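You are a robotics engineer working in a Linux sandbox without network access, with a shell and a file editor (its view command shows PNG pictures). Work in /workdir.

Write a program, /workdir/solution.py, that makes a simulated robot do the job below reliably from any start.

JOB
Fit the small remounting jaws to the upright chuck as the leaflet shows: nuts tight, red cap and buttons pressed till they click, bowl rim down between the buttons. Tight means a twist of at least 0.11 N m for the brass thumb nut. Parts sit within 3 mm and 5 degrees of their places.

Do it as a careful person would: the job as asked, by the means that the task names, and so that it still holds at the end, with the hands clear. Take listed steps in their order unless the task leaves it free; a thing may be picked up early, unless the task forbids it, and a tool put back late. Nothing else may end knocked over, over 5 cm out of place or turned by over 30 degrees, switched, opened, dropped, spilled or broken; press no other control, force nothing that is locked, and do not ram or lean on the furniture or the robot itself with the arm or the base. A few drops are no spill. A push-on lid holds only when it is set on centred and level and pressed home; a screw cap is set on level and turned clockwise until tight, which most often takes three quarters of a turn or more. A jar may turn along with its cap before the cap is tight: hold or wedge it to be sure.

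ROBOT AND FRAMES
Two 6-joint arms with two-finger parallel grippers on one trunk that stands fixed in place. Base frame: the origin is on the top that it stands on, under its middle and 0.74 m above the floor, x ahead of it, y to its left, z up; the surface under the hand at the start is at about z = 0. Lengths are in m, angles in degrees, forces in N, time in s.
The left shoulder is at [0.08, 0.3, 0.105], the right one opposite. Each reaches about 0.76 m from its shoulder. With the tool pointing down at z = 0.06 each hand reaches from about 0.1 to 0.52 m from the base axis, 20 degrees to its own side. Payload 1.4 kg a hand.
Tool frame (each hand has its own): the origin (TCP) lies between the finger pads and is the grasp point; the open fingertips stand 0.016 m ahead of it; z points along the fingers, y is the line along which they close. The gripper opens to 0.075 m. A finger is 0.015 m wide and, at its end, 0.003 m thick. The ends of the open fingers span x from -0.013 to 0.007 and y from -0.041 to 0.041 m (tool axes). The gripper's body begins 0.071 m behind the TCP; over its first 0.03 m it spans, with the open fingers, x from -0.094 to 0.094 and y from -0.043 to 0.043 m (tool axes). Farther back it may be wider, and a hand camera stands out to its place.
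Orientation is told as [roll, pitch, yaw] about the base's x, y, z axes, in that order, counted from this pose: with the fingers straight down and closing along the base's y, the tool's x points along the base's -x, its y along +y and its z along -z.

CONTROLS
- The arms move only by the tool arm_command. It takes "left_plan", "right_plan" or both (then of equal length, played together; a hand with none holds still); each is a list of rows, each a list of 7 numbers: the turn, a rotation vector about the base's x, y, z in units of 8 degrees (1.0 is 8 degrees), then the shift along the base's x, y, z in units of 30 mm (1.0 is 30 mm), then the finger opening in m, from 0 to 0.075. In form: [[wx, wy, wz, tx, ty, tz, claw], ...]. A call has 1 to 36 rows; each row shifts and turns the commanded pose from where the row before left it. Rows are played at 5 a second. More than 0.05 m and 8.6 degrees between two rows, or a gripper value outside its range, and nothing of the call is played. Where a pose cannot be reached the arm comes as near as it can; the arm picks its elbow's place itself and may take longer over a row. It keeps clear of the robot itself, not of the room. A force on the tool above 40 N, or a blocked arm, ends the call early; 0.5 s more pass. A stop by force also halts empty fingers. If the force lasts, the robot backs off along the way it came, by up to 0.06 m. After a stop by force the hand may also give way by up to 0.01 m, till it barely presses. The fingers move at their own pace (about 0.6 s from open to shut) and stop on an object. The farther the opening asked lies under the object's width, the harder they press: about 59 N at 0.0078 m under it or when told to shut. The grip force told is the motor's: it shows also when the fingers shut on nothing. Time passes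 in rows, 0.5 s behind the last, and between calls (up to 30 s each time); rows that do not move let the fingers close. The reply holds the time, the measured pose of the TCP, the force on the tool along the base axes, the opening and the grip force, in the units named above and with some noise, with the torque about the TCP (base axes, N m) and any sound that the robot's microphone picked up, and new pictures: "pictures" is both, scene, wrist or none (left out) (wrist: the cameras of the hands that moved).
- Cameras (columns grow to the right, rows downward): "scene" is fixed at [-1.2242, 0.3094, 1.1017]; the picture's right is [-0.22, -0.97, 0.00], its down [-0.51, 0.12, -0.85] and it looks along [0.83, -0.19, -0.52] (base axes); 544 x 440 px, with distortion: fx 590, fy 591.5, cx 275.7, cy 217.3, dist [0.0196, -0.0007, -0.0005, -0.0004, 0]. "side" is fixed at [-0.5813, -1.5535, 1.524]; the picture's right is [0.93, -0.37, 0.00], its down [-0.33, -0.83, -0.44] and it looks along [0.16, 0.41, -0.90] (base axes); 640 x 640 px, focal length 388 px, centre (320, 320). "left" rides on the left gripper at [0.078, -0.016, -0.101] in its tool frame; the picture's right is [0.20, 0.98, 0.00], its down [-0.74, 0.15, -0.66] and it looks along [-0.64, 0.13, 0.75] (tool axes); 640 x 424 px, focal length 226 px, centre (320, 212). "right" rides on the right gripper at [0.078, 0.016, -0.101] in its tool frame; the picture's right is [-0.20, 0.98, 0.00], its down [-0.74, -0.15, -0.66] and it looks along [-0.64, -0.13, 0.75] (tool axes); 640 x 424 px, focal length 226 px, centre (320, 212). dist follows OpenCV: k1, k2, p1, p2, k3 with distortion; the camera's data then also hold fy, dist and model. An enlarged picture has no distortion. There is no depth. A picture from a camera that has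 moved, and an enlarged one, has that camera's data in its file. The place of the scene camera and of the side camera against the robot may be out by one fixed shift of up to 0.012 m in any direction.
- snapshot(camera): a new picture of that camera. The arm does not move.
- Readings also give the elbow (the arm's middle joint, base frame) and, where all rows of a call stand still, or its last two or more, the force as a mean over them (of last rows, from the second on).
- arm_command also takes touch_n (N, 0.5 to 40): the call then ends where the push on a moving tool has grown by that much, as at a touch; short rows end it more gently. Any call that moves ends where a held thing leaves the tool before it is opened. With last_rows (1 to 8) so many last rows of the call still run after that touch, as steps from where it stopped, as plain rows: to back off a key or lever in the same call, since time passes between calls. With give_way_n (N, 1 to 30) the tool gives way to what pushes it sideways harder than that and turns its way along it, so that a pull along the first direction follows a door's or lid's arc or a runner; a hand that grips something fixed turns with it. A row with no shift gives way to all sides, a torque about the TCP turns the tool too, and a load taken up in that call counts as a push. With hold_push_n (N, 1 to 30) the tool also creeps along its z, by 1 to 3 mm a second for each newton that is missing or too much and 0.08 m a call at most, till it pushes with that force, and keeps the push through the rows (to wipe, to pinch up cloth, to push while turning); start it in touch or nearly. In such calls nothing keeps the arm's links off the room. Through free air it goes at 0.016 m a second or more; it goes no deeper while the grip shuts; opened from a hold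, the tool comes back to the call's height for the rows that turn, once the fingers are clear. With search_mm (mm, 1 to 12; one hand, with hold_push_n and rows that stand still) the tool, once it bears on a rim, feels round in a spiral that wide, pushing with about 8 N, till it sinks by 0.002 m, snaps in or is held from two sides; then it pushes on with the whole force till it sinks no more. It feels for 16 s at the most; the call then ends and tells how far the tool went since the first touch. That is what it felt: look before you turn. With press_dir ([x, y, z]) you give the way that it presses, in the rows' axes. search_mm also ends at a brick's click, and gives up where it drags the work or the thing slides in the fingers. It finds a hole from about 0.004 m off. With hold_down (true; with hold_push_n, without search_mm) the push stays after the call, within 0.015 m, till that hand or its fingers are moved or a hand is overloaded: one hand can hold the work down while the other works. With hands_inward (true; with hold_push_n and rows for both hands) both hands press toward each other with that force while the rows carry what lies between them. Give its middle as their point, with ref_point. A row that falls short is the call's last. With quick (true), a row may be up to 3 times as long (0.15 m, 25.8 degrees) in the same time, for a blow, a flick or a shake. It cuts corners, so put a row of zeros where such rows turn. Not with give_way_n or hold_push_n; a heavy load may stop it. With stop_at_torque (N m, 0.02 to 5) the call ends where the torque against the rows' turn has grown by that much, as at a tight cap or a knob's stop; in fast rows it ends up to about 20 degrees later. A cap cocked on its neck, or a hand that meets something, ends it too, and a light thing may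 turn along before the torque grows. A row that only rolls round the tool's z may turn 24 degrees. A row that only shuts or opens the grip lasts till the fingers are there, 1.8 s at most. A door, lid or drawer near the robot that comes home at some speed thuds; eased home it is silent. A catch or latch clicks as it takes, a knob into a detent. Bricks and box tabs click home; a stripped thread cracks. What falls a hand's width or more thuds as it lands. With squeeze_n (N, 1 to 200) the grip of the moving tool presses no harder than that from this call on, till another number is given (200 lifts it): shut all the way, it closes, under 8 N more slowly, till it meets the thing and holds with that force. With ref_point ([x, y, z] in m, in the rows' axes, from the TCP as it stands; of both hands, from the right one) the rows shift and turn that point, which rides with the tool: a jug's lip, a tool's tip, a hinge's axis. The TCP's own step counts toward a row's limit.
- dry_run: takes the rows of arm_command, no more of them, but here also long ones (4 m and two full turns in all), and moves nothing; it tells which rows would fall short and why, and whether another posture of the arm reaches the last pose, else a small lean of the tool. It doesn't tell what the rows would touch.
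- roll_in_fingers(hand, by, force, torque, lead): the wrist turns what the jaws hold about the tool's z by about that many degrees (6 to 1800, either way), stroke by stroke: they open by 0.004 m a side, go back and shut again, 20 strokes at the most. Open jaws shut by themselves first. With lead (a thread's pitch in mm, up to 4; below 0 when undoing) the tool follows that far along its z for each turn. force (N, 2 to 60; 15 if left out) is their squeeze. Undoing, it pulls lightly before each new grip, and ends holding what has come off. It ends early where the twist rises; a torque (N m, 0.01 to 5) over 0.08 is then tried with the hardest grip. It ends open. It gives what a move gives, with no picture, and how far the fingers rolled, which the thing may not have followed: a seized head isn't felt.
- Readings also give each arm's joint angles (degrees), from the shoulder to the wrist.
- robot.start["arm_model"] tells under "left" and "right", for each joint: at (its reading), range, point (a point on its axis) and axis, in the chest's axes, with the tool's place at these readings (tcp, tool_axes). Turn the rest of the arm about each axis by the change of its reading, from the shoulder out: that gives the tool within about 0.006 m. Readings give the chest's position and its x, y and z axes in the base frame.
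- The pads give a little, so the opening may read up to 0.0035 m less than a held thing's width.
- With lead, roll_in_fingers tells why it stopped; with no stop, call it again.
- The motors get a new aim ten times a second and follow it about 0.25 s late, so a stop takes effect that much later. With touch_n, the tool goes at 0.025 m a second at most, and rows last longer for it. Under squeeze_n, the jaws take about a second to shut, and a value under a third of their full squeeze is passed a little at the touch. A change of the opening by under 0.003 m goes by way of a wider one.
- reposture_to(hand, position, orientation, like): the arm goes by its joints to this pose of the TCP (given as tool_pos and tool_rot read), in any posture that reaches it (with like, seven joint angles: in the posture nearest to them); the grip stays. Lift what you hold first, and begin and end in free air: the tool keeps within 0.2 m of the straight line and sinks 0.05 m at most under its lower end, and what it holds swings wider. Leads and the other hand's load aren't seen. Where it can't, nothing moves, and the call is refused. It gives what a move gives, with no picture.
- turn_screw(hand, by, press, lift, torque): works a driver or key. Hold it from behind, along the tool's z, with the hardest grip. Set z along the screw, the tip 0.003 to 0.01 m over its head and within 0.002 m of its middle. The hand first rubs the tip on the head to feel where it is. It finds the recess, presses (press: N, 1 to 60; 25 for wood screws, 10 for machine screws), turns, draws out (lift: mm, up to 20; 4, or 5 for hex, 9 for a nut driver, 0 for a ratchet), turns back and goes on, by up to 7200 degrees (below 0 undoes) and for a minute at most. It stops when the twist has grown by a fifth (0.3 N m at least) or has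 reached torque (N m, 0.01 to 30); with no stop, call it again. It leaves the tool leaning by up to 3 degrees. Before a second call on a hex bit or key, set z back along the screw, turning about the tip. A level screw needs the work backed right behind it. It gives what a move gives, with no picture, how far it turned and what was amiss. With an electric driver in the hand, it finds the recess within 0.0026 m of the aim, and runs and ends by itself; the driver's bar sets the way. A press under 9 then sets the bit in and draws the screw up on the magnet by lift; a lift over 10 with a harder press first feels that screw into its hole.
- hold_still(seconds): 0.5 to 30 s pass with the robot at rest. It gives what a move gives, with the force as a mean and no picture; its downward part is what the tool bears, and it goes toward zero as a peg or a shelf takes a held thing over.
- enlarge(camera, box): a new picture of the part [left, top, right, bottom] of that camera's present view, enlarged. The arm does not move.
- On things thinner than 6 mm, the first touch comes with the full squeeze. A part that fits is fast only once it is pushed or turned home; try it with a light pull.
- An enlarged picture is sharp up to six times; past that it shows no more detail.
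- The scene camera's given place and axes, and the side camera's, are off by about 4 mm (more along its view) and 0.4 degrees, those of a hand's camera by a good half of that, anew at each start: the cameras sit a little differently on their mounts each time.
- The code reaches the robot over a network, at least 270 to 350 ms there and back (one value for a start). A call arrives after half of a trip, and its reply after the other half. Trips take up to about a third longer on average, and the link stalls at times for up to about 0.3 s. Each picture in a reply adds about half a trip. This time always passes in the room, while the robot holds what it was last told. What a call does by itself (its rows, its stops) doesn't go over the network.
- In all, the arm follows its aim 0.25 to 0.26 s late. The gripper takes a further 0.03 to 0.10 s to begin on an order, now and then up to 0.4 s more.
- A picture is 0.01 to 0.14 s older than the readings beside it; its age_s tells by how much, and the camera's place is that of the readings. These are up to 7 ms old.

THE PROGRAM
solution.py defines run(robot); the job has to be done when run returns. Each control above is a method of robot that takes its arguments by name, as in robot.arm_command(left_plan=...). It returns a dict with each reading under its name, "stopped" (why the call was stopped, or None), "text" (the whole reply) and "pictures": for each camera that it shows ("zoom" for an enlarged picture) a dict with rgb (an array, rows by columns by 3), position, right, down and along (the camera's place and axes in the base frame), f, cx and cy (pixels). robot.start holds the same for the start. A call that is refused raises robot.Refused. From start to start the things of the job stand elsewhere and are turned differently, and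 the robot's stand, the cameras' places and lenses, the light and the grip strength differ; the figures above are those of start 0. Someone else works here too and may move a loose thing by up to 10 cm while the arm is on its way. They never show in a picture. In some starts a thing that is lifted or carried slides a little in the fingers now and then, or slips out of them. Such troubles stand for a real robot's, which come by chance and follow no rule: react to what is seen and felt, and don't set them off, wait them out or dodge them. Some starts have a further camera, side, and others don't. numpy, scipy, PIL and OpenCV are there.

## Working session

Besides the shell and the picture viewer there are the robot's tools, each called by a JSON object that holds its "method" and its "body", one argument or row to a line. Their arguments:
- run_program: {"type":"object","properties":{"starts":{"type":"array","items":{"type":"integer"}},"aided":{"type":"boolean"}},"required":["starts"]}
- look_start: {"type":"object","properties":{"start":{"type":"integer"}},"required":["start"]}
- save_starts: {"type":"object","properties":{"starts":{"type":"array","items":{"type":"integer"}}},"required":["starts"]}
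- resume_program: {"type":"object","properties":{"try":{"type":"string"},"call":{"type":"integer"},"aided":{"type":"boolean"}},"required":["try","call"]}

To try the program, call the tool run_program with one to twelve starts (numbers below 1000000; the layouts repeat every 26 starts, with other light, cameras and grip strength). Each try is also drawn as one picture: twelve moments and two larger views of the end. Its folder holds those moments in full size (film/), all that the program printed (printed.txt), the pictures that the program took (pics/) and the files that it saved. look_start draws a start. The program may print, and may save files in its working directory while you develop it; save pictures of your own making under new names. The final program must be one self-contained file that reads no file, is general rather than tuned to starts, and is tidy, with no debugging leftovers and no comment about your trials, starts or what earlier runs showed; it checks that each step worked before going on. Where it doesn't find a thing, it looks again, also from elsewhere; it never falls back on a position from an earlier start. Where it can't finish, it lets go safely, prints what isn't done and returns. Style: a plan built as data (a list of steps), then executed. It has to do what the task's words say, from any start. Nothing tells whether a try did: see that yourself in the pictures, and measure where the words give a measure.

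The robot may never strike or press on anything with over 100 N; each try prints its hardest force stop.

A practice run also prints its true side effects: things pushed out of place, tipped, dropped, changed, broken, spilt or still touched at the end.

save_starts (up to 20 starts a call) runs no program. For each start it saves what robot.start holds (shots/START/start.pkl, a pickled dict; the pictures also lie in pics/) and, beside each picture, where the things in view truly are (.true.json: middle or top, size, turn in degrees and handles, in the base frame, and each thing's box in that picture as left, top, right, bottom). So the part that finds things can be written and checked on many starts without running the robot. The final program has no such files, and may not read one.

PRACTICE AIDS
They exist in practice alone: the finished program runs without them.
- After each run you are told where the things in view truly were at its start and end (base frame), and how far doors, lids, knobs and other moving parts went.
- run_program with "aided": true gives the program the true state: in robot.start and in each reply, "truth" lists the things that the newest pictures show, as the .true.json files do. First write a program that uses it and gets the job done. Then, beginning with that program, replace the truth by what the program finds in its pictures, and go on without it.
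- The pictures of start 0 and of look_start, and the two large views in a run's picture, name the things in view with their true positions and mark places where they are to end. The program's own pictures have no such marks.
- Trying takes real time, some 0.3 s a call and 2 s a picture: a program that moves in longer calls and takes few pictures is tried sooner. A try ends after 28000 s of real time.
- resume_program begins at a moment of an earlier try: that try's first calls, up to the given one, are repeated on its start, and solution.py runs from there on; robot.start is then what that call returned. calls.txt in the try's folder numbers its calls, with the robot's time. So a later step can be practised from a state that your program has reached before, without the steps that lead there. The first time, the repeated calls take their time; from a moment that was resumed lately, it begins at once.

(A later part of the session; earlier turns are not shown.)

```bash
cd /workdir && cat src/e_world.py src/x2.py src/x3.py devv.py
```

```text
# ---------------------------------------------------------------- what stands where

class Group:
    """Parts that stand together: the chuck or the board with what is on it, or one loose part."""

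    def __init__(self, name, pose, parts, middle=(0, 0, 0)):
        self.name, self.pose, self.parts, self.middle = name, pose, parts, np.array(middle, float)

    def things(self):
        return [Thing(p.name, p.shape, self.pose @ p.pose) for p in self.parts]

    @property
    def centre(self):
        return carry(self.pose, self.middle)

    def move(self, change):
        pivot = shift(*self.centre)
        self.pose = pivot @ twist(change) @ inv(pivot) @ self.pose


def single(name, shape, pose, middle=(0, 0, 0)):
    return Group(name, pose, [Thing(name, shape, np.eye(4))], middle)


PLANAR = np.array([0, 0, 1, 1, 1, 0])
SIGHT = sizes(0.12, 0.12)


class World:
    def __init__(self, robot):
        self.robot = robot
        self.errors = Errors()
        self.hands = {name: Hand(robot, name, self.errors) for name in HANDS}
        self.groups = []
        self.chuck = None

    def around(self, hand, group):
        """Everything else that may hide the group from this hand's camera."""
        near = [g for g in self.groups if g is not group and norm(g.centre - hand.tool[:3, 3]) < 0.3]
        return hand.body() + [t for g in near for t in g.things()]

    def set_camera(self, hand):
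        """Finds where the camera sits on the gripper from how the fingers show."""
        hand.snap()
        hand.zoom(carry(hand.tool, box((-40, 10), (-50, 50), (-30, 15))))
        fingers = gripper(np.eye(4), hand.claw)[:2]
        found = fit(hand.pictures, hand.mount, fingers, [], shift(*hand.mount[:3, 3]), np.diag(sizes(0.05, 2.5) ** 2),
                    (7, 5, 4, 2.5, 1.5, 0.8, 0.6))
        if found.quality > 0.5:
            hand.mount = moved(hand.mount, -found.change)
        return found

    def look(self, hand, group, stray=0.0, yaw=0.0, zoom=True, least=0.5):
        """Fits the group in the hand's picture. It may have strayed or turned by about that much."""
        hand.snap()
        things, others, pivot = group.things(), self.around(hand, group), shift(*group.centre)
        if zoom and len(hand.pictures) == 1:
            points = visible_edges(hand.camera, things, others)[0].points
            if len(points):
                hand.zoom(points)
        effect = -lever(group.centre - hand.tool[:3, 3]) @ self.errors.effect(hand, hand.read)
        if group is self.chuck:
            effect[:, -6:] = np.eye(6)
        own = np.diag(np.array([0, 0, yaw, stray, stray, 0]) ** 2)
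        prior = effect @ self.errors.spread @ effect.T + own + np.diag(SIGHT ** 2)
        doubt = np.sqrt(np.diag(prior))
        start, reaches = None, (3.5, 2.5, 1.5, 0.8, 0.6)
        if doubt[3:5].max() > 2 * MM:
            count = min(int(doubt[2] / DEG), 15)
            yaws = np.arange(-count, count + 1) * 2.5 * DEG
            _, start = scan(hand.pictures[0], hand.camera, things, others, pivot,
                            min(3 * doubt[3:5].max() + 2 * MM, 40 * MM), 2 * MM, yaws)
            reaches = (4, 4) + reaches
        found = fit(hand.pictures, hand.camera, things, others, pivot, prior, reaches, start)
        if found.quality < least or found.count < 25:
            return found._replace(quality=0.0)
        self.errors.learn(effect, prior, found.change, found.spread)
        group.move(own @ np.linalg.solve(prior, found.change))
        if self.chuck:
            self.chuck.move(self.errors.state[-6:] * [0, 0, 1, 1, 1, 1])
            self.errors.state[-6:] = 0
        return found

    def check_hold(self, hand, doubt):
        """Fits the held part in the hand's picture. Its doubt is told in tool axes."""
        hand.snap()
        held = hand.held
        found = fit(hand.pictures, hand.mount, [held], gripper(np.eye(4), hand.opening), np.eye(4), np.diag(doubt ** 2),
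                    (3, 2.5, 1.5, 0.8, 0.6))
        if found.quality > 0.5:
            held.pose = twist(found.change) @ held.pose
        return found


# ---- experiment helpers
import pickle
np.set_printoptions(precision=2,suppress=True,linewidth=200)
U=np.r_[[DEG]*3,[MM]*3]
def qpose(c,yaw): return level(c[0],c[1],0,(yaw+90)*DEG)@shift(-.058)
def world3(robot):
    w=World(robot)
    w.chuck=single('chuck',CHUCK,level(.298,-.111,CHUCK_TOP,0))
    w.qs=[single('quarter',QUARTER,qpose(c,y),(.063,0,PLY)) for c,y in(((.394,-.261),-69),((.213,-.364),2),((.17,-.036),151),((.439,.074),-90))]
    parts=[Thing('board',BOARD,np.eye(4)),Thing('cap',CAP,shift(.084,0,BOARD_TOP))]
    for x in(.042,0,-.042,-.084):
        parts+=[Thing('button',BUTTON,shift(x,y,BOARD_TOP)) for y in(0,.042)]
        if x>-.08: parts.append(Thing('nut',NUT,shift(x,-.042,BOARD_TOP)))
    w.board=Group('board',level(.304,.167,0,-81*DEG),parts,(0,0,BOARD_TOP))
    w.groups=[w.chuck,w.board]+w.qs
    return w
def tool_at(p,yaw,tilt=0): return level(*p,yaw)@turn(1,-tilt)@DOWN
def goto(h,T,settle=False,straight=False,**k):
    a=h.reading_at(T);aims=h.line(h.aim,a) if straight else h.swing(h.aim,a)
    r=h.settle(aims,**k) if settle else h.play(aims+[a],**k)
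    if r['stopped'] or 'out of reach' in r['text']: print('!!',r['stopped'])
    return r
def say(tag,h,F=None):
    print(tag,'t',h.reply['t'],'lag',gap(h.aim,h.read)/U,'F',h.force,'op',h.opening,*(('q %.2f'%F.quality,F.count,F.change/U) if F else ()))
def extra(r):
    return [l for l in r['text'].split('\n') if not any(l.startswith(k) for k in('t:','left','right','chest','head'))]
SH=[0]
def shot(w,h,groups,tag):
    from PIL import Image
    p=h.pictures[-1];im=np.clip(p.rgb,0,255).astype(np.uint8).copy()
    th=[t for g in groups for t in g.things()]+h.body()[3:]
    e,_=visible_edges(h.camera,th,h.body()[:3])
    for u in p.project(h.camera,e.points):
        if p.inside(u): cv2.circle(im,(int(round(u[0])),int(round(u[1]))),1 if p.f>300 else 0,(255,0,0),-1)
    SH[0]+=1;Image.fromarray(im).save('m%02d_%s.png'%(SH[0],tag))
def reach(h,T,step=.012,**k): return h.steer(h.straight(T,step),**k)
def landing(h,tip,mouth):
    """error of the tip at the mouth's height if only the shoulder turns, and that turn"""
    p=carry(h.tool@h.held.pose,tip);J=lever(p-h.tool[:3,3])@jacobian(h.foot,h.q)
    a=(mouth[2]-p[2])/J[5,1]
    return (p+J[3:,1]*a-mouth)[:2],a,J,p[2]-mouth[2]
def nudge(h,e,J,yaw=None):
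    dq=np.zeros(6)
    if yaw is None: dq[3:5]=-np.linalg.solve(J[3:5,3:5],e)
    else: dq[3:]=-np.linalg.solve(J[2:5,3:],np.r_[yaw,e])
    q0=h.q;h.steer([h.q+dq],pictures='wrist');print('     nudge',dq/DEG,(h.q-q0)/DEG)
def rel(h,seat): return gap(seat,h.tool@h.held.pose)/U
KP=np.array([80,80,80,10,10,10.])
def pushing(h,T,force):
    q=h.angles_at(T);return tool_pose(h.foot,q+jacobian(h.foot,q).T@np.r_[0,0,0,0,0,-force]/KP)
def grip_at(z,yaw,tilt):
    return shift(z=z+max(.7,7*np.sin(tilt)-1.2*np.cos(tilt))*MM)@turn(2,yaw)@turn(1,-tilt)@DOWN@shift(-1*MM,0,-14.3*MM)
def azim(h,p): return np.arctan2(p[1]-h.foot[1],p[0]-h.foot[0])
def flat(T): return shift(*T[:3,3])
def height(h,T):
    for z in np.arange(.15,0,-.005):
        A=T.copy();A[2,3]=z
        if joint_room(h.angles_at(A))>.5*DEG: return A
def travel(h,T,**k):
    goto(h,height(h,h.tool),straight=True);goto(h,height(h,T));return goto(h,T,straight=True,**k)
def pick(w,h,part,z,tilt,width):
    b=w.board;yaw=heading(b.pose)+np.pi/2
    def grasp(): return flat(b.pose@part.pose)@grip_at(z,yaw,tilt)
    h.claw=width+.016
    travel(h,raised(grasp(),.03),settle=True,pictures='wrist');say('hover',h,w.look(h,b,.003,.5*DEG))
    reach(h,grasp(),pictures='wrist');say('down',h,w.look(h,b,.0003,.1*DEG));print(gap(grasp(),h.tool)/U)
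    r=h.play([h.aim]*4,[0]*4,pictures='wrist');say('shut',h,w.look(h,b,.0005,.1*DEG));print(extra(r),r[h.name+'_finger_force']);shot(w,h,[b],'shut')
    h.held=Thing(part.name,part.shape,inv(h.tool)@flat(b.pose@part.pose)@turn(2,yaw));b.parts.remove(part);h.first=h.held.pose
    r=reach(h,raised(h.tool,.025),pictures='wrist');print(extra(r));h.zoom(carry(h.tool@h.held.pose,box((-15,15),(-15,15),(-12,17))));say('lift',h,hold(h));shot(w,h,[],'lift')
def hold(h):
    h.held.pose=h.first;return w_.check_hold(h,np.r_[.3*DEG,1.5*DEG,.3*DEG,.7*MM,.5*MM,.7*MM])
def place(w,h,seat_,depth,forces,width,off=(0,0),release=True):
    def seat():
        S=flat(w.chuck.pose@seat_);return S@turn(2,azim(h,S[:3,3]))
    def over(z): return raised(seat(),z)@inv(h.held.pose)
    nut=h.held.name=='nut';tip=[0,0,0 if nut else -depth]
    def mouth(): return carry(seat(),[off[0],off[1],depth*nut])
    def see(tag):
        F=w.look(h,w.chuck);h.zoom(carry(h.tool@h.held.pose,box((-15,15),(-15,15),(-12,17))));G=hold(h)
        print(tag,'t',h.reply['t'],'F',h.force,'q %.2f'%F.quality,F.change/U,'hold %.2f'%G.quality,G.change/U,'tilt',rel(h,seat())[:2],'tip',carry(inv(seat())@h.tool@h.held.pose,tip)/MM,extra(h.reply))
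    travel(h,over(depth+.018),settle=True,pictures='wrist');see('far')
    reach(h,over(depth+.006),pictures='wrist')
    for i in range(6):
        see('near');e,a,J,z=landing(h,tip,mouth())
        if norm(e)<.35*MM: break
        nudge(h,e,J)
    shot(w,h,[w.chuck],'near')
    d=np.eye(6)[1]*(z+.003)/-J[5,1]
    h.drive([h.q+d*k for k in(.4,.7,1)],pictures='wrist');see('in');shot(w,h,[w.chuck],'in')
    for f in forces:
        r=h.press(over(0),f);print('push',f,h.force,rel(h,seat()),extra(r))
        if 'snap' in r['text']: break
    h.relax(pictures='wrist');see('relax');shot(w,h,[w.chuck],'pushed')
    if not release: return
    h.grip(width+.008);held=h.held;h.held=None
    reach(h,raised(h.tool,.035),pictures='wrist');say('up',h,w.look(h,w.chuck))
    w.chuck.parts.append(Thing(held.name,held.shape,seat_));shot(w,h,[w.chuck],'up')
def quarter(w,h,q,side,th):
    def grasp(): return q.pose@shift(.063,0,.0165)@turn(2,side*90*DEG)@DOWN@shift(.003)
    h.claw=.075
    travel(h,raised(grasp(),.035),settle=True,pictures='wrist');say('q',h,w.look(h,q,.004,1*DEG,least=.8))
    reach(h,grasp());r=h.play([h.aim]*4,[0]*4,pictures='wrist');say('shut',h,w.look(h,q,.002,2*DEG,least=.8))
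    h.held=Thing('quarter',QUARTER,inv(h.tool)@q.pose);w.groups.remove(q)
    def seat(): return w.chuck.pose@turn(2,th*DEG)
    def over(z): return raised(seat(),z)@inv(h.held.pose)
    travel(h,over(.03),settle=True,pictures='wrist')
    for i in range(5):
        F=w.look(h,w.chuck);G=w.check_hold(h,sizes(2,2));print('q %.2f %.2f'%(F.quality,G.quality),'rel',rel(h,seat()))
        e,a,J,z=landing(h,[.046,0,0],carry(seat(),[.046,0,.017]));yaw=rel(h,seat())[2]*DEG;print('   e',e/MM,z/MM)
        if i and norm(e)<.35*MM and abs(yaw)<.4*DEG: break
        if i: nudge(h,e,J,yaw)
        else: reach(h,over(.022),pictures='wrist')
    d=np.eye(6)[1]*(z+.003)/-J[5,1];h.drive([h.q+d*k for k in(.4,.7,1)])
    h.press(over(0),3);h.relax(pictures='wrist');F=w.look(h,w.chuck);G=w.check_hold(h,sizes(2,2));say('low',h);print('q %.2f %.2f'%(F.quality,G.quality),'rel',rel(h,seat()))
    h.grip(.066);h.held=None
    reach(h,raised(h.tool,.04),pictures='wrist');t=Thing('quarter',QUARTER,seat());h.zoom(carry(w.chuck.pose,box((-90,90),(-90,90),(0,))))
    w.groups.append(Group('t',np.eye(4),[t]));say('up',h,w.look(h,w.chuck));w.groups.pop()
    F=fit(h.pictures,h.camera,[t],h.body(),seat()@shift(.046),np.diag(sizes(3,1)**2));print('placed %.2f'%F.quality,F.change/U)
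    w.chuck.parts.append(Thing('quarter',QUARTER,turn(2,th*DEG)@shift(.046)@twist(F.change)@shift(-.046)))

def dump(w,name):
    st=dict(chuck=w.chuck.pose,parts=[(p.name,p.pose) for p in w.chuck.parts],board=w.board.pose,state=w.errors.state,spread=w.errors.spread,h={n:(h.mount,h.aim,h.claw,h.lead) for n,h in w.hands.items()})
    pickle.dump(st,open(name,'wb'))
def run(robot):
    global w_
    w=w_=world3(robot);R=w.hands['right'];L=w.hands['left']
    w.set_camera(R);w.set_camera(L)
    goto(R,tool_at([.31,-.2,.14],35*DEG),pictures='wrist');say('chuck',R,w.look(R,w.chuck))
    goto(L,tool_at([.3,.17,.14],0),pictures='wrist');say('board',L,w.look(L,w.board,.003,DEG))
    P=w.board.parts[:]
    quarter(w,R,w.qs[0],-1,90);travel(R,tool_at([.3,-.4,.14],0))
    pick(w,L,P[4],.003,20*DEG,.022);place(w,L,turn(2,90*DEG)@shift(.046,0,.012),.005,(3,),.022)
    travel(L,tool_at([.3,.25,.14],0))
    def nut(): return flat(w.chuck.pose@turn(2,90*DEG)@shift(.046,0,.012))
    def g(): return nut()@grip_at(.006,35*DEG,0)
    R.claw=.036;travel(R,raised(g(),.03),settle=True,pictures='wrist');say('nut',R,w.look(R,w.chuck));R.zoom(carry(nut(),box((-15,15),(-15,15),(0,20))));shot(w,R,[w.chuck],'nut')
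    reach(R,g(),pictures='wrist');say('nut',R,w.look(R,w.chuck));print(gap(g(),R.tool)/U)
    dump(w,'state.pkl')
    for i in range(2):
        r=robot.roll_in_fingers(hand='right',by=1800,force=15,torque=.14,lead=1);R.take_in(r);print(r['t'],extra(r),r['stopped'],gap(g(),R.tool)/U)
        R.snap();R.zoom(carry(nut(),box((-15,15),(-15,15),(0,20))));shot(w,R,[w.chuck],'rolled')
        if 'tight' in r['text'] or 'twist' in r['text']: break
exec(''.join(open('/workdir/src/'+f).read() for f in('a_core.py','b_shapes.py','c_vision.py','d_hand.py','e_world.py')))
import pickle,glob,json
from mont import mont
from scipy.optimize import least_squares
np.set_printoptions(precision=2,suppress=True,linewidth=200)
def readpose(r,h):
    T=shift(*r[h+'_tool_pos']);T[:3,:3]=Rotation.from_euler('xyz',r[h+'_tool_rot'],degrees=True).as_matrix();return T@DOWN
def draw(pic,camera,things,others=(),col=(255,0,0),im=None):
    im=np.clip(pic.rgb,0,255).astype(np.uint8).copy() if im is None else im
    e,_=visible_edges(camera,things,others)
    for u in pic.project(camera,e.points):
        if pic.inside(u): im[int(round(u[1])),int(round(u[0]))]=col;cv2.circle(im,(int(round(u[0])),int(round(u[1]))),1 if pic.f>300 else 0,col,-1)
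    return im
def truth(s):
    T={}
    for f in glob.glob(f'/workdir/shots/{s}/pics/*.true.json'):
        for t in json.load(open(f))['things']: T[(t['name'],tuple(t['centre']))]=t
    return list(T.values())
```

```bash
cd /workdir && ls start0/pics shots/0 shots/0/pics v pics | head -80; cat mont.py; nproc; free -g
```

```text
pics:

shots/0:
pics
start.pkl

shots/0/pics:
000_left.json
000_left.png
000_left.true.json
000_right.json
000_right.png
000_right.true.json
000_scene.json
000_scene.png
000_scene.true.json
000_side.json
000_side.png
000_side.true.json

start0/pics:
000_left.json
000_left.png
000_right.json
000_right.png
000_scene.json
000_scene.png
000_side.json
000_side.png

v:
M3.pkl
a.png
b.png
c.png
chuckT.pkl
tints.pkl
import sys,numpy as np,cv2
from PIL import Image
def mont(files,out,cols=2,sc=1.0,label=True,crop=None):
    ims=[]
    for f in files:
        im=np.array(Image.open(f).convert('RGB')) if isinstance(f,str) else f.copy()
        if crop: im=im[crop[1]:crop[3],crop[0]:crop[2]]
        if sc!=1: im=cv2.resize(im,None,fx=sc,fy=sc,interpolation=cv2.INTER_AREA if sc<1 else cv2.INTER_CUBIC)
        im=np.ascontiguousarray(im)
        if label and isinstance(f,str): cv2.putText(im,f.split('/')[-1][:-4],(3,14),0,0.5,(255,255,0),1)
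        ims.append(im)
    h=max(i.shape[0] for i in ims);w=max(i.shape[1] for i in ims)
    rows=(len(ims)+cols-1)//cols
    S=np.zeros((rows*h,cols*w,3),np.uint8)
    for k,i in enumerate(ims): S[k//cols*h:k//cols*h+i.shape[0],k%cols*w:k%cols*w+i.shape[1]]=i
    Image.fromarray(S).save(out)
if __name__=='__main__':
    mont(sys.argv[4:],sys.argv[1],int(sys.argv[2]),float(sys.argv[3]))
2
               total        used        free      shared  buff/cache   available
Mem:               3           0           3           0           0           3
Swap:              0           0           0
```

```bash
cd /workdir && python3 mont.py v/s0.png 2 1 start0/pics/000_scene.png start0/pics/000_side.png start0/pics/000_left.png start0/pics/000_right.png; ls runs/*
```

```text
runs/002_start1:
pics

runs/004_start3:
calls.txt
film.png
printed.txt
solution.py

runs/005_start3:
calls.txt
film.png
log.pkl
printed.txt
solution.py

runs/006_start3:
calls.txt
film.png
log.pkl
printed.txt
solution.py

runs/006_start8:
calls.txt
film.png
log.pkl
printed.txt
solution.py

runs/007_start11:
calls.txt
film.png
log.pkl
printed.txt
solution.py

runs/007_start14:
calls.txt
film.png
log.pkl
printed.txt
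solution.py

runs/007_start16:
calls.txt
film.png
log.pkl
printed.txt
solution.py

runs/007_start2:
calls.txt
film.png
log.pkl
printed.txt
solution.py

runs/007_start23:
calls.txt
film.png
log.pkl
printed.txt
solution.py

runs/007_start9:
calls.txt
film.png
log.pkl
printed.txt
solution.py

runs/008_start3:
calls.txt
film.png
printed.txt
solution.py

runs/009_start3:
calls.txt
film.png
m01_down.png
printed.txt
solution.py

runs/010_start3:
calls.txt
film.png
m01_shut.png
m02_over.png
m03_over.png
m04_over.png
m05_search.png
m06_open.png
m07_up.png
m08_shut.png
m09_over.png
m10_over.png
m11_over.png
m12_search.png
m13_open.png
m14_up.png
printed.txt
solution.py

runs/011_start3:
calls.txt
film.png
log.pkl
printed.txt
solution.py

runs/011_start8:
calls.txt
film.png
log.pkl
printed.txt
solution.py

runs/012_start3:
calls.txt
film.png
m01_shut.png
m02_lift.png
m03_near.png
m04_low.png
m05_pushed.png
printed.txt
solution.py

runs/013_start3:
calls.txt
film.png
m01_shut.png
m02_lift.png
m03_near.png
m04_in.png
m05_pushed.png
m06_up.png
m07_nut.png
m08_rolled.png
m09_rolled.png
printed.txt
solution.py
state.pkl
```

View /workdir/v/s0.png

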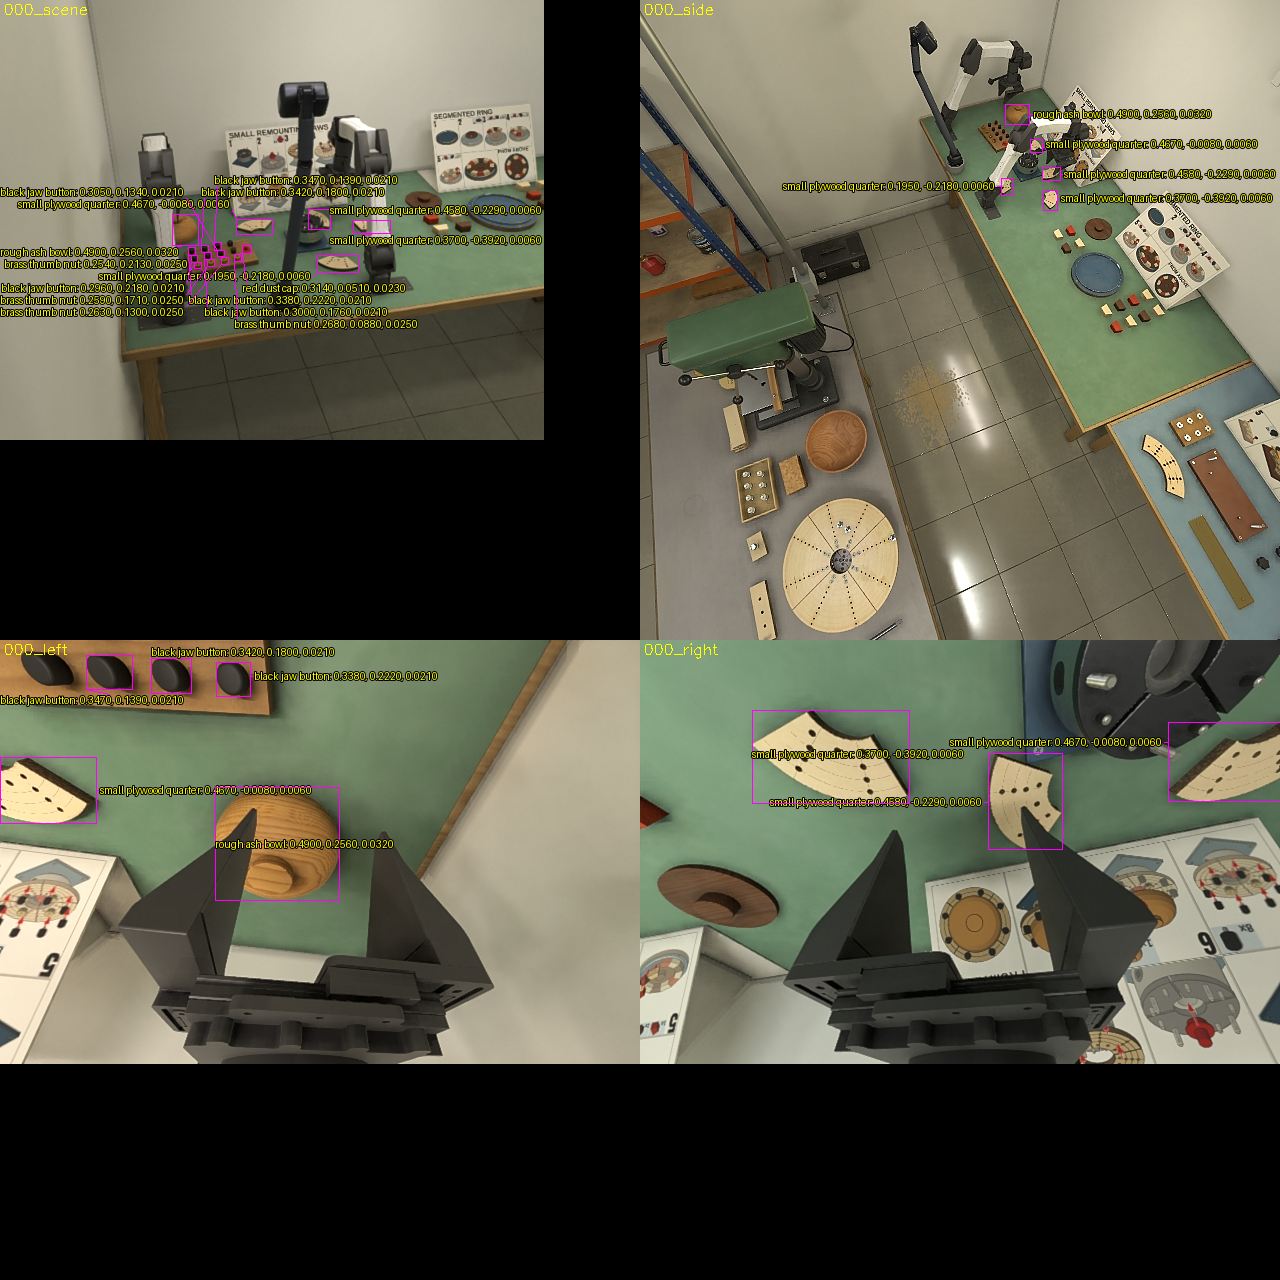

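```bash
cd /workdir && cat runs/013_start3/printed.txt | cut -c1-260; python3 mont.py v/a.png 3 0.7 runs/013_start3/m0*.png
```

```text
chuck t 3.1 lag [ 0.04  1.   -0.7  -1.4   0.1   0.2 ] F [1.3 0.6 1.2] op 0.075 q 0.78 147 [ 1.4  -2.01  0.73  0.32  6.78  1.28]
board t 6.6 lag [-1.   0.2 -0.2  3.8 -1.6 -0.9] F [ 2.1 -0.7  0.9] op 0.075 q 0.91 784 [-0.77  2.14 -0.46 -5.22  0.3   0.21]
q t 16.4 lag [ 0.04 -0.07  0.21  0.06  0.81  0.03] F [-0.9 -1.4 -0.2] op 0.075 q 1.00 182 [-0.18 -0.04  0.79 -9.57 -1.52 -1.84]
shut t 21.1 lag [ 0.58 -0.5  -0.    2.29  3.16  6.38] F [0.75 0.65 2.92] op 0.0592 q 0.96 159 [ 0.   -0.13 -0.79  2.13 -1.5  -0.32]
!! stopped in row 5 (right hand): the held thing left the tool; the commanded pose is now the measured one
q 0.78 0.13 rel [-0.44 -0.12  0.1  -0.43 -3.73 30.81]
   e [-0.56 -3.79] 13.459628911191166
q 0.77 0.13 rel [ 0.03 -0.5   0.02  0.84 -0.25 23.59]
   e [ 0.7  -0.37] 6.621639842031166
     nudge [ 0.    0.    0.    0.06  0.23 -0.03] [-0.06 -0.13  0.11  0.1   0.35 -0.05]
q 0.78 0.12 rel [ 0.31 -0.3  -0.07 -0.    0.41 23.65]
   e [-0.07  0.29] 6.901971103802598
low t 40.0 lag [-0.41  0.34  0.01 -2.16 -1.03 -0.48] F [-1.6 -0.9  0.4] op 0.0
q 0.72 0.14 rel [-1.33  1.17  0.01 -1.96 -1.6  -6.19]
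up t 44.6 lag [ 0.01  0.54 -0.27 -0.9   3.08 -4.92] F [-0.8  0.3 -1.5] op 0.0655 q 0.73 152 [ 0.    0.    0.01  0.56 -0.22 -0.01]
placed 0.07 [-1.67 -0.76  0.72 -0.34  0.34 -0.06]
hover t 58.2 lag [-0.81  0.32 -0.71  2.46 -0.59 -0.97] F [0.4 0.1 0.4] op 0.0381 q 0.86 635 [-0.54  0.29  0.15  1.41 -0.15 -1.13]
down t 60.9 lag [-1.56  0.24 -0.71  2.95 -2.4   3.37] F [1.3 0.4 2.5] op 0.0381 q 0.82 512 [-0.04  0.06 -0.09 -0.6  -1.18 -0.14]
[-0.18 -0.05  0.28  0.5  -0.13 -0.17]
shut t 63.7 lag [-1.47  0.25 -0.78  2.95 -2.    3.37] F [0.07 0.36 1.43] op 0.0208 q 0.75 469 [-0.02  0.02 -0.04  0.13 -0.12  0.03]
[] 51.0
[]
lift t 66.4 lag [-0.41  0.95 -0.6   0.51  0.55 -6.85] F [ 0.  -0.1 -1.2] op 0.0208 q 0.89 59 [ 0.01 -0.55 -0.01  0.31  0.26 -0.38]
far t 75.1 F [-1.2  1.3 -0.8] q 0.00 [-0.67  0.18  0.66  7.52 -0.73  4.58] hold 0.92 [ 0.   -0.51 -0.01  0.33  0.25 -0.44] tilt [0.24 1.11] tip [ 2.57  1.85 18.97] []
near t 77.8 F [ 2.3 -1.4  0.7] q 0.00 [-0.92  0.31  0.31  7.21 -0.43  4.71] hold 0.97 [-0.03 -0.51  0.01  0.35  0.26 -0.47] tilt [-0.13 -0.05] tip [ 0.87 -0.61 11.03] []
     nudge [0.   0.   0.   0.15 0.2  0.  ] [ 0.03  0.01 -0.03  0.12  0.32  0.07]
near t 80.5 F [ 0.6 -1.7  0.2] q 0.00 [-0.93  0.33  0.1   7.61  0.07  4.8 ] hold 0.95 [-0.03 -0.53  0.01  0.34  0.26 -0.45] tilt [ 0.09 -0.23] tip [ 0.48  0.57 11.03] []
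     nudge [ 0.    0.    0.    0.07 -0.17  0.  ] [-0.01 -0.01  0.08  0.13 -0.09  0.01]
near t 83.1 F [ 1.2  0.1 -0.4] q 0.00 [-0.9   0.32  0.22  7.3  -0.46  4.48] hold 0.95 [-0.03 -0.53  0.    0.34  0.26 -0.46] tilt [ 0.2  -0.05] tip [-0.43  0.14 10.59] []
     nudge [ 0.    0.    0.   -0.13 -0.05  0.  ] [-0.04  0.04 -0.18 -0.07  0.01  0.04]
near t 85.8 F [ 2.  -2.4  1.3] q 0.00 [-0.81  0.24  0.75  7.19 -0.84  4.97] hold 0.95 [-0.03 -0.53  0.01  0.34  0.26 -0.45] tilt [ 0.04 -0.16] tip [ 0.64 -0.16 11.22] []
     nudge [0.   0.   0.   0.1  0.05 0.  ] [-0.03 -0.05  0.12 -0.07  0.28 -0.06]
near t 88.5 F [ 0.4 -0.6  0.2] q 0.00 [-0.72  0.21  0.26  7.45 -0.36  5.06] hold 0.95 [-0.03 -0.53  0.01  0.33  0.26 -0.44] tilt [ 0.19 -0.39] tip [ 0.45  0.53 11.03] []
     nudge [ 0.    0.    0.    0.06 -0.16  0.  ] [-0.01 -0.01  0.12 -0.01 -0.2   0.01]
near t 91.1 F [ 0.8 -0.1 -1.2] q 0.00 [-0.83  0.34  0.55  7.01 -0.81  4.48] hold 0.95 [-0.03 -0.52  0.01  0.33  0.26 -0.45] tilt [ 0.18 -0.18] tip [-0.02 -0.2  10.51] []
in t 94.3 F [-1.7  1.1  0.7] q 0.00 [-0.82  0.42  0.11  7.29 -0.71  4.07] hold 0.95 [-0.03 -0.53  0.    0.33  0.26 -0.44] tilt [ 0.31 -0.2 ] tip [ 0.26 -0.25 10.1 ] []
push 3 [ 0.61 -1.54  7.3 ] [-0.25 -0.45  0.2   0.42 -0.01  9.87] []
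relax t 98.7 F [-0.1  1.3 -1.5] q 0.00 [-0.61  0.2   0.81  7.77 -0.73  4.65] hold 0.94 [-0.03 -0.52  0.01  0.33  0.26 -0.45] tilt [-0.36 -0.64] tip [ 0.37  0.32 10.7 ] []
up t 103.5 lag [-0.8   0.26 -0.71  4.05 -2.16  2.03] F [-0.2 -0.3  0. ] op 0.0299 q 0.00 127 [-0.67  0.16  0.49  7.55 -0.98  4.22]
nut t 118.0 lag [-0.37 -0.01  0.02 -0.97 -0.94  0.57] F [-0.9 -0.7 -1.2] op 0.0358 q 0.00 170 [ 0.13 -0.02 -0.02 -0.21  0.05 -0.07]
nut t 121.2 lag [-1.27  0.32 -0.23 -1.13 -0.46 -0.08] F [1.4 1.2 1.1] op 0.0358 q 0.00 176 [ 0.28 -0.05 -0.12  0.43  0.04 -0.44]
[-0.13  0.16 -0.08  0.29  0.24  0.6 ]
229.7 ['fingers rolled: 107.0', 'strokes: 4', 'stopped: the grip shut on nothing'] the grip shut on nothing [   0.71    0.87 -100.25   -0.12   -2.85    4.97]
233.3 ['fingers rolled: 0.0', 'strokes: 0', 'stopped: the jaws are shut, and hold nothing'] the jaws are shut, and hold nothing [   0.6     0.9  -100.24   -0.22   -2.95    4.88]
```

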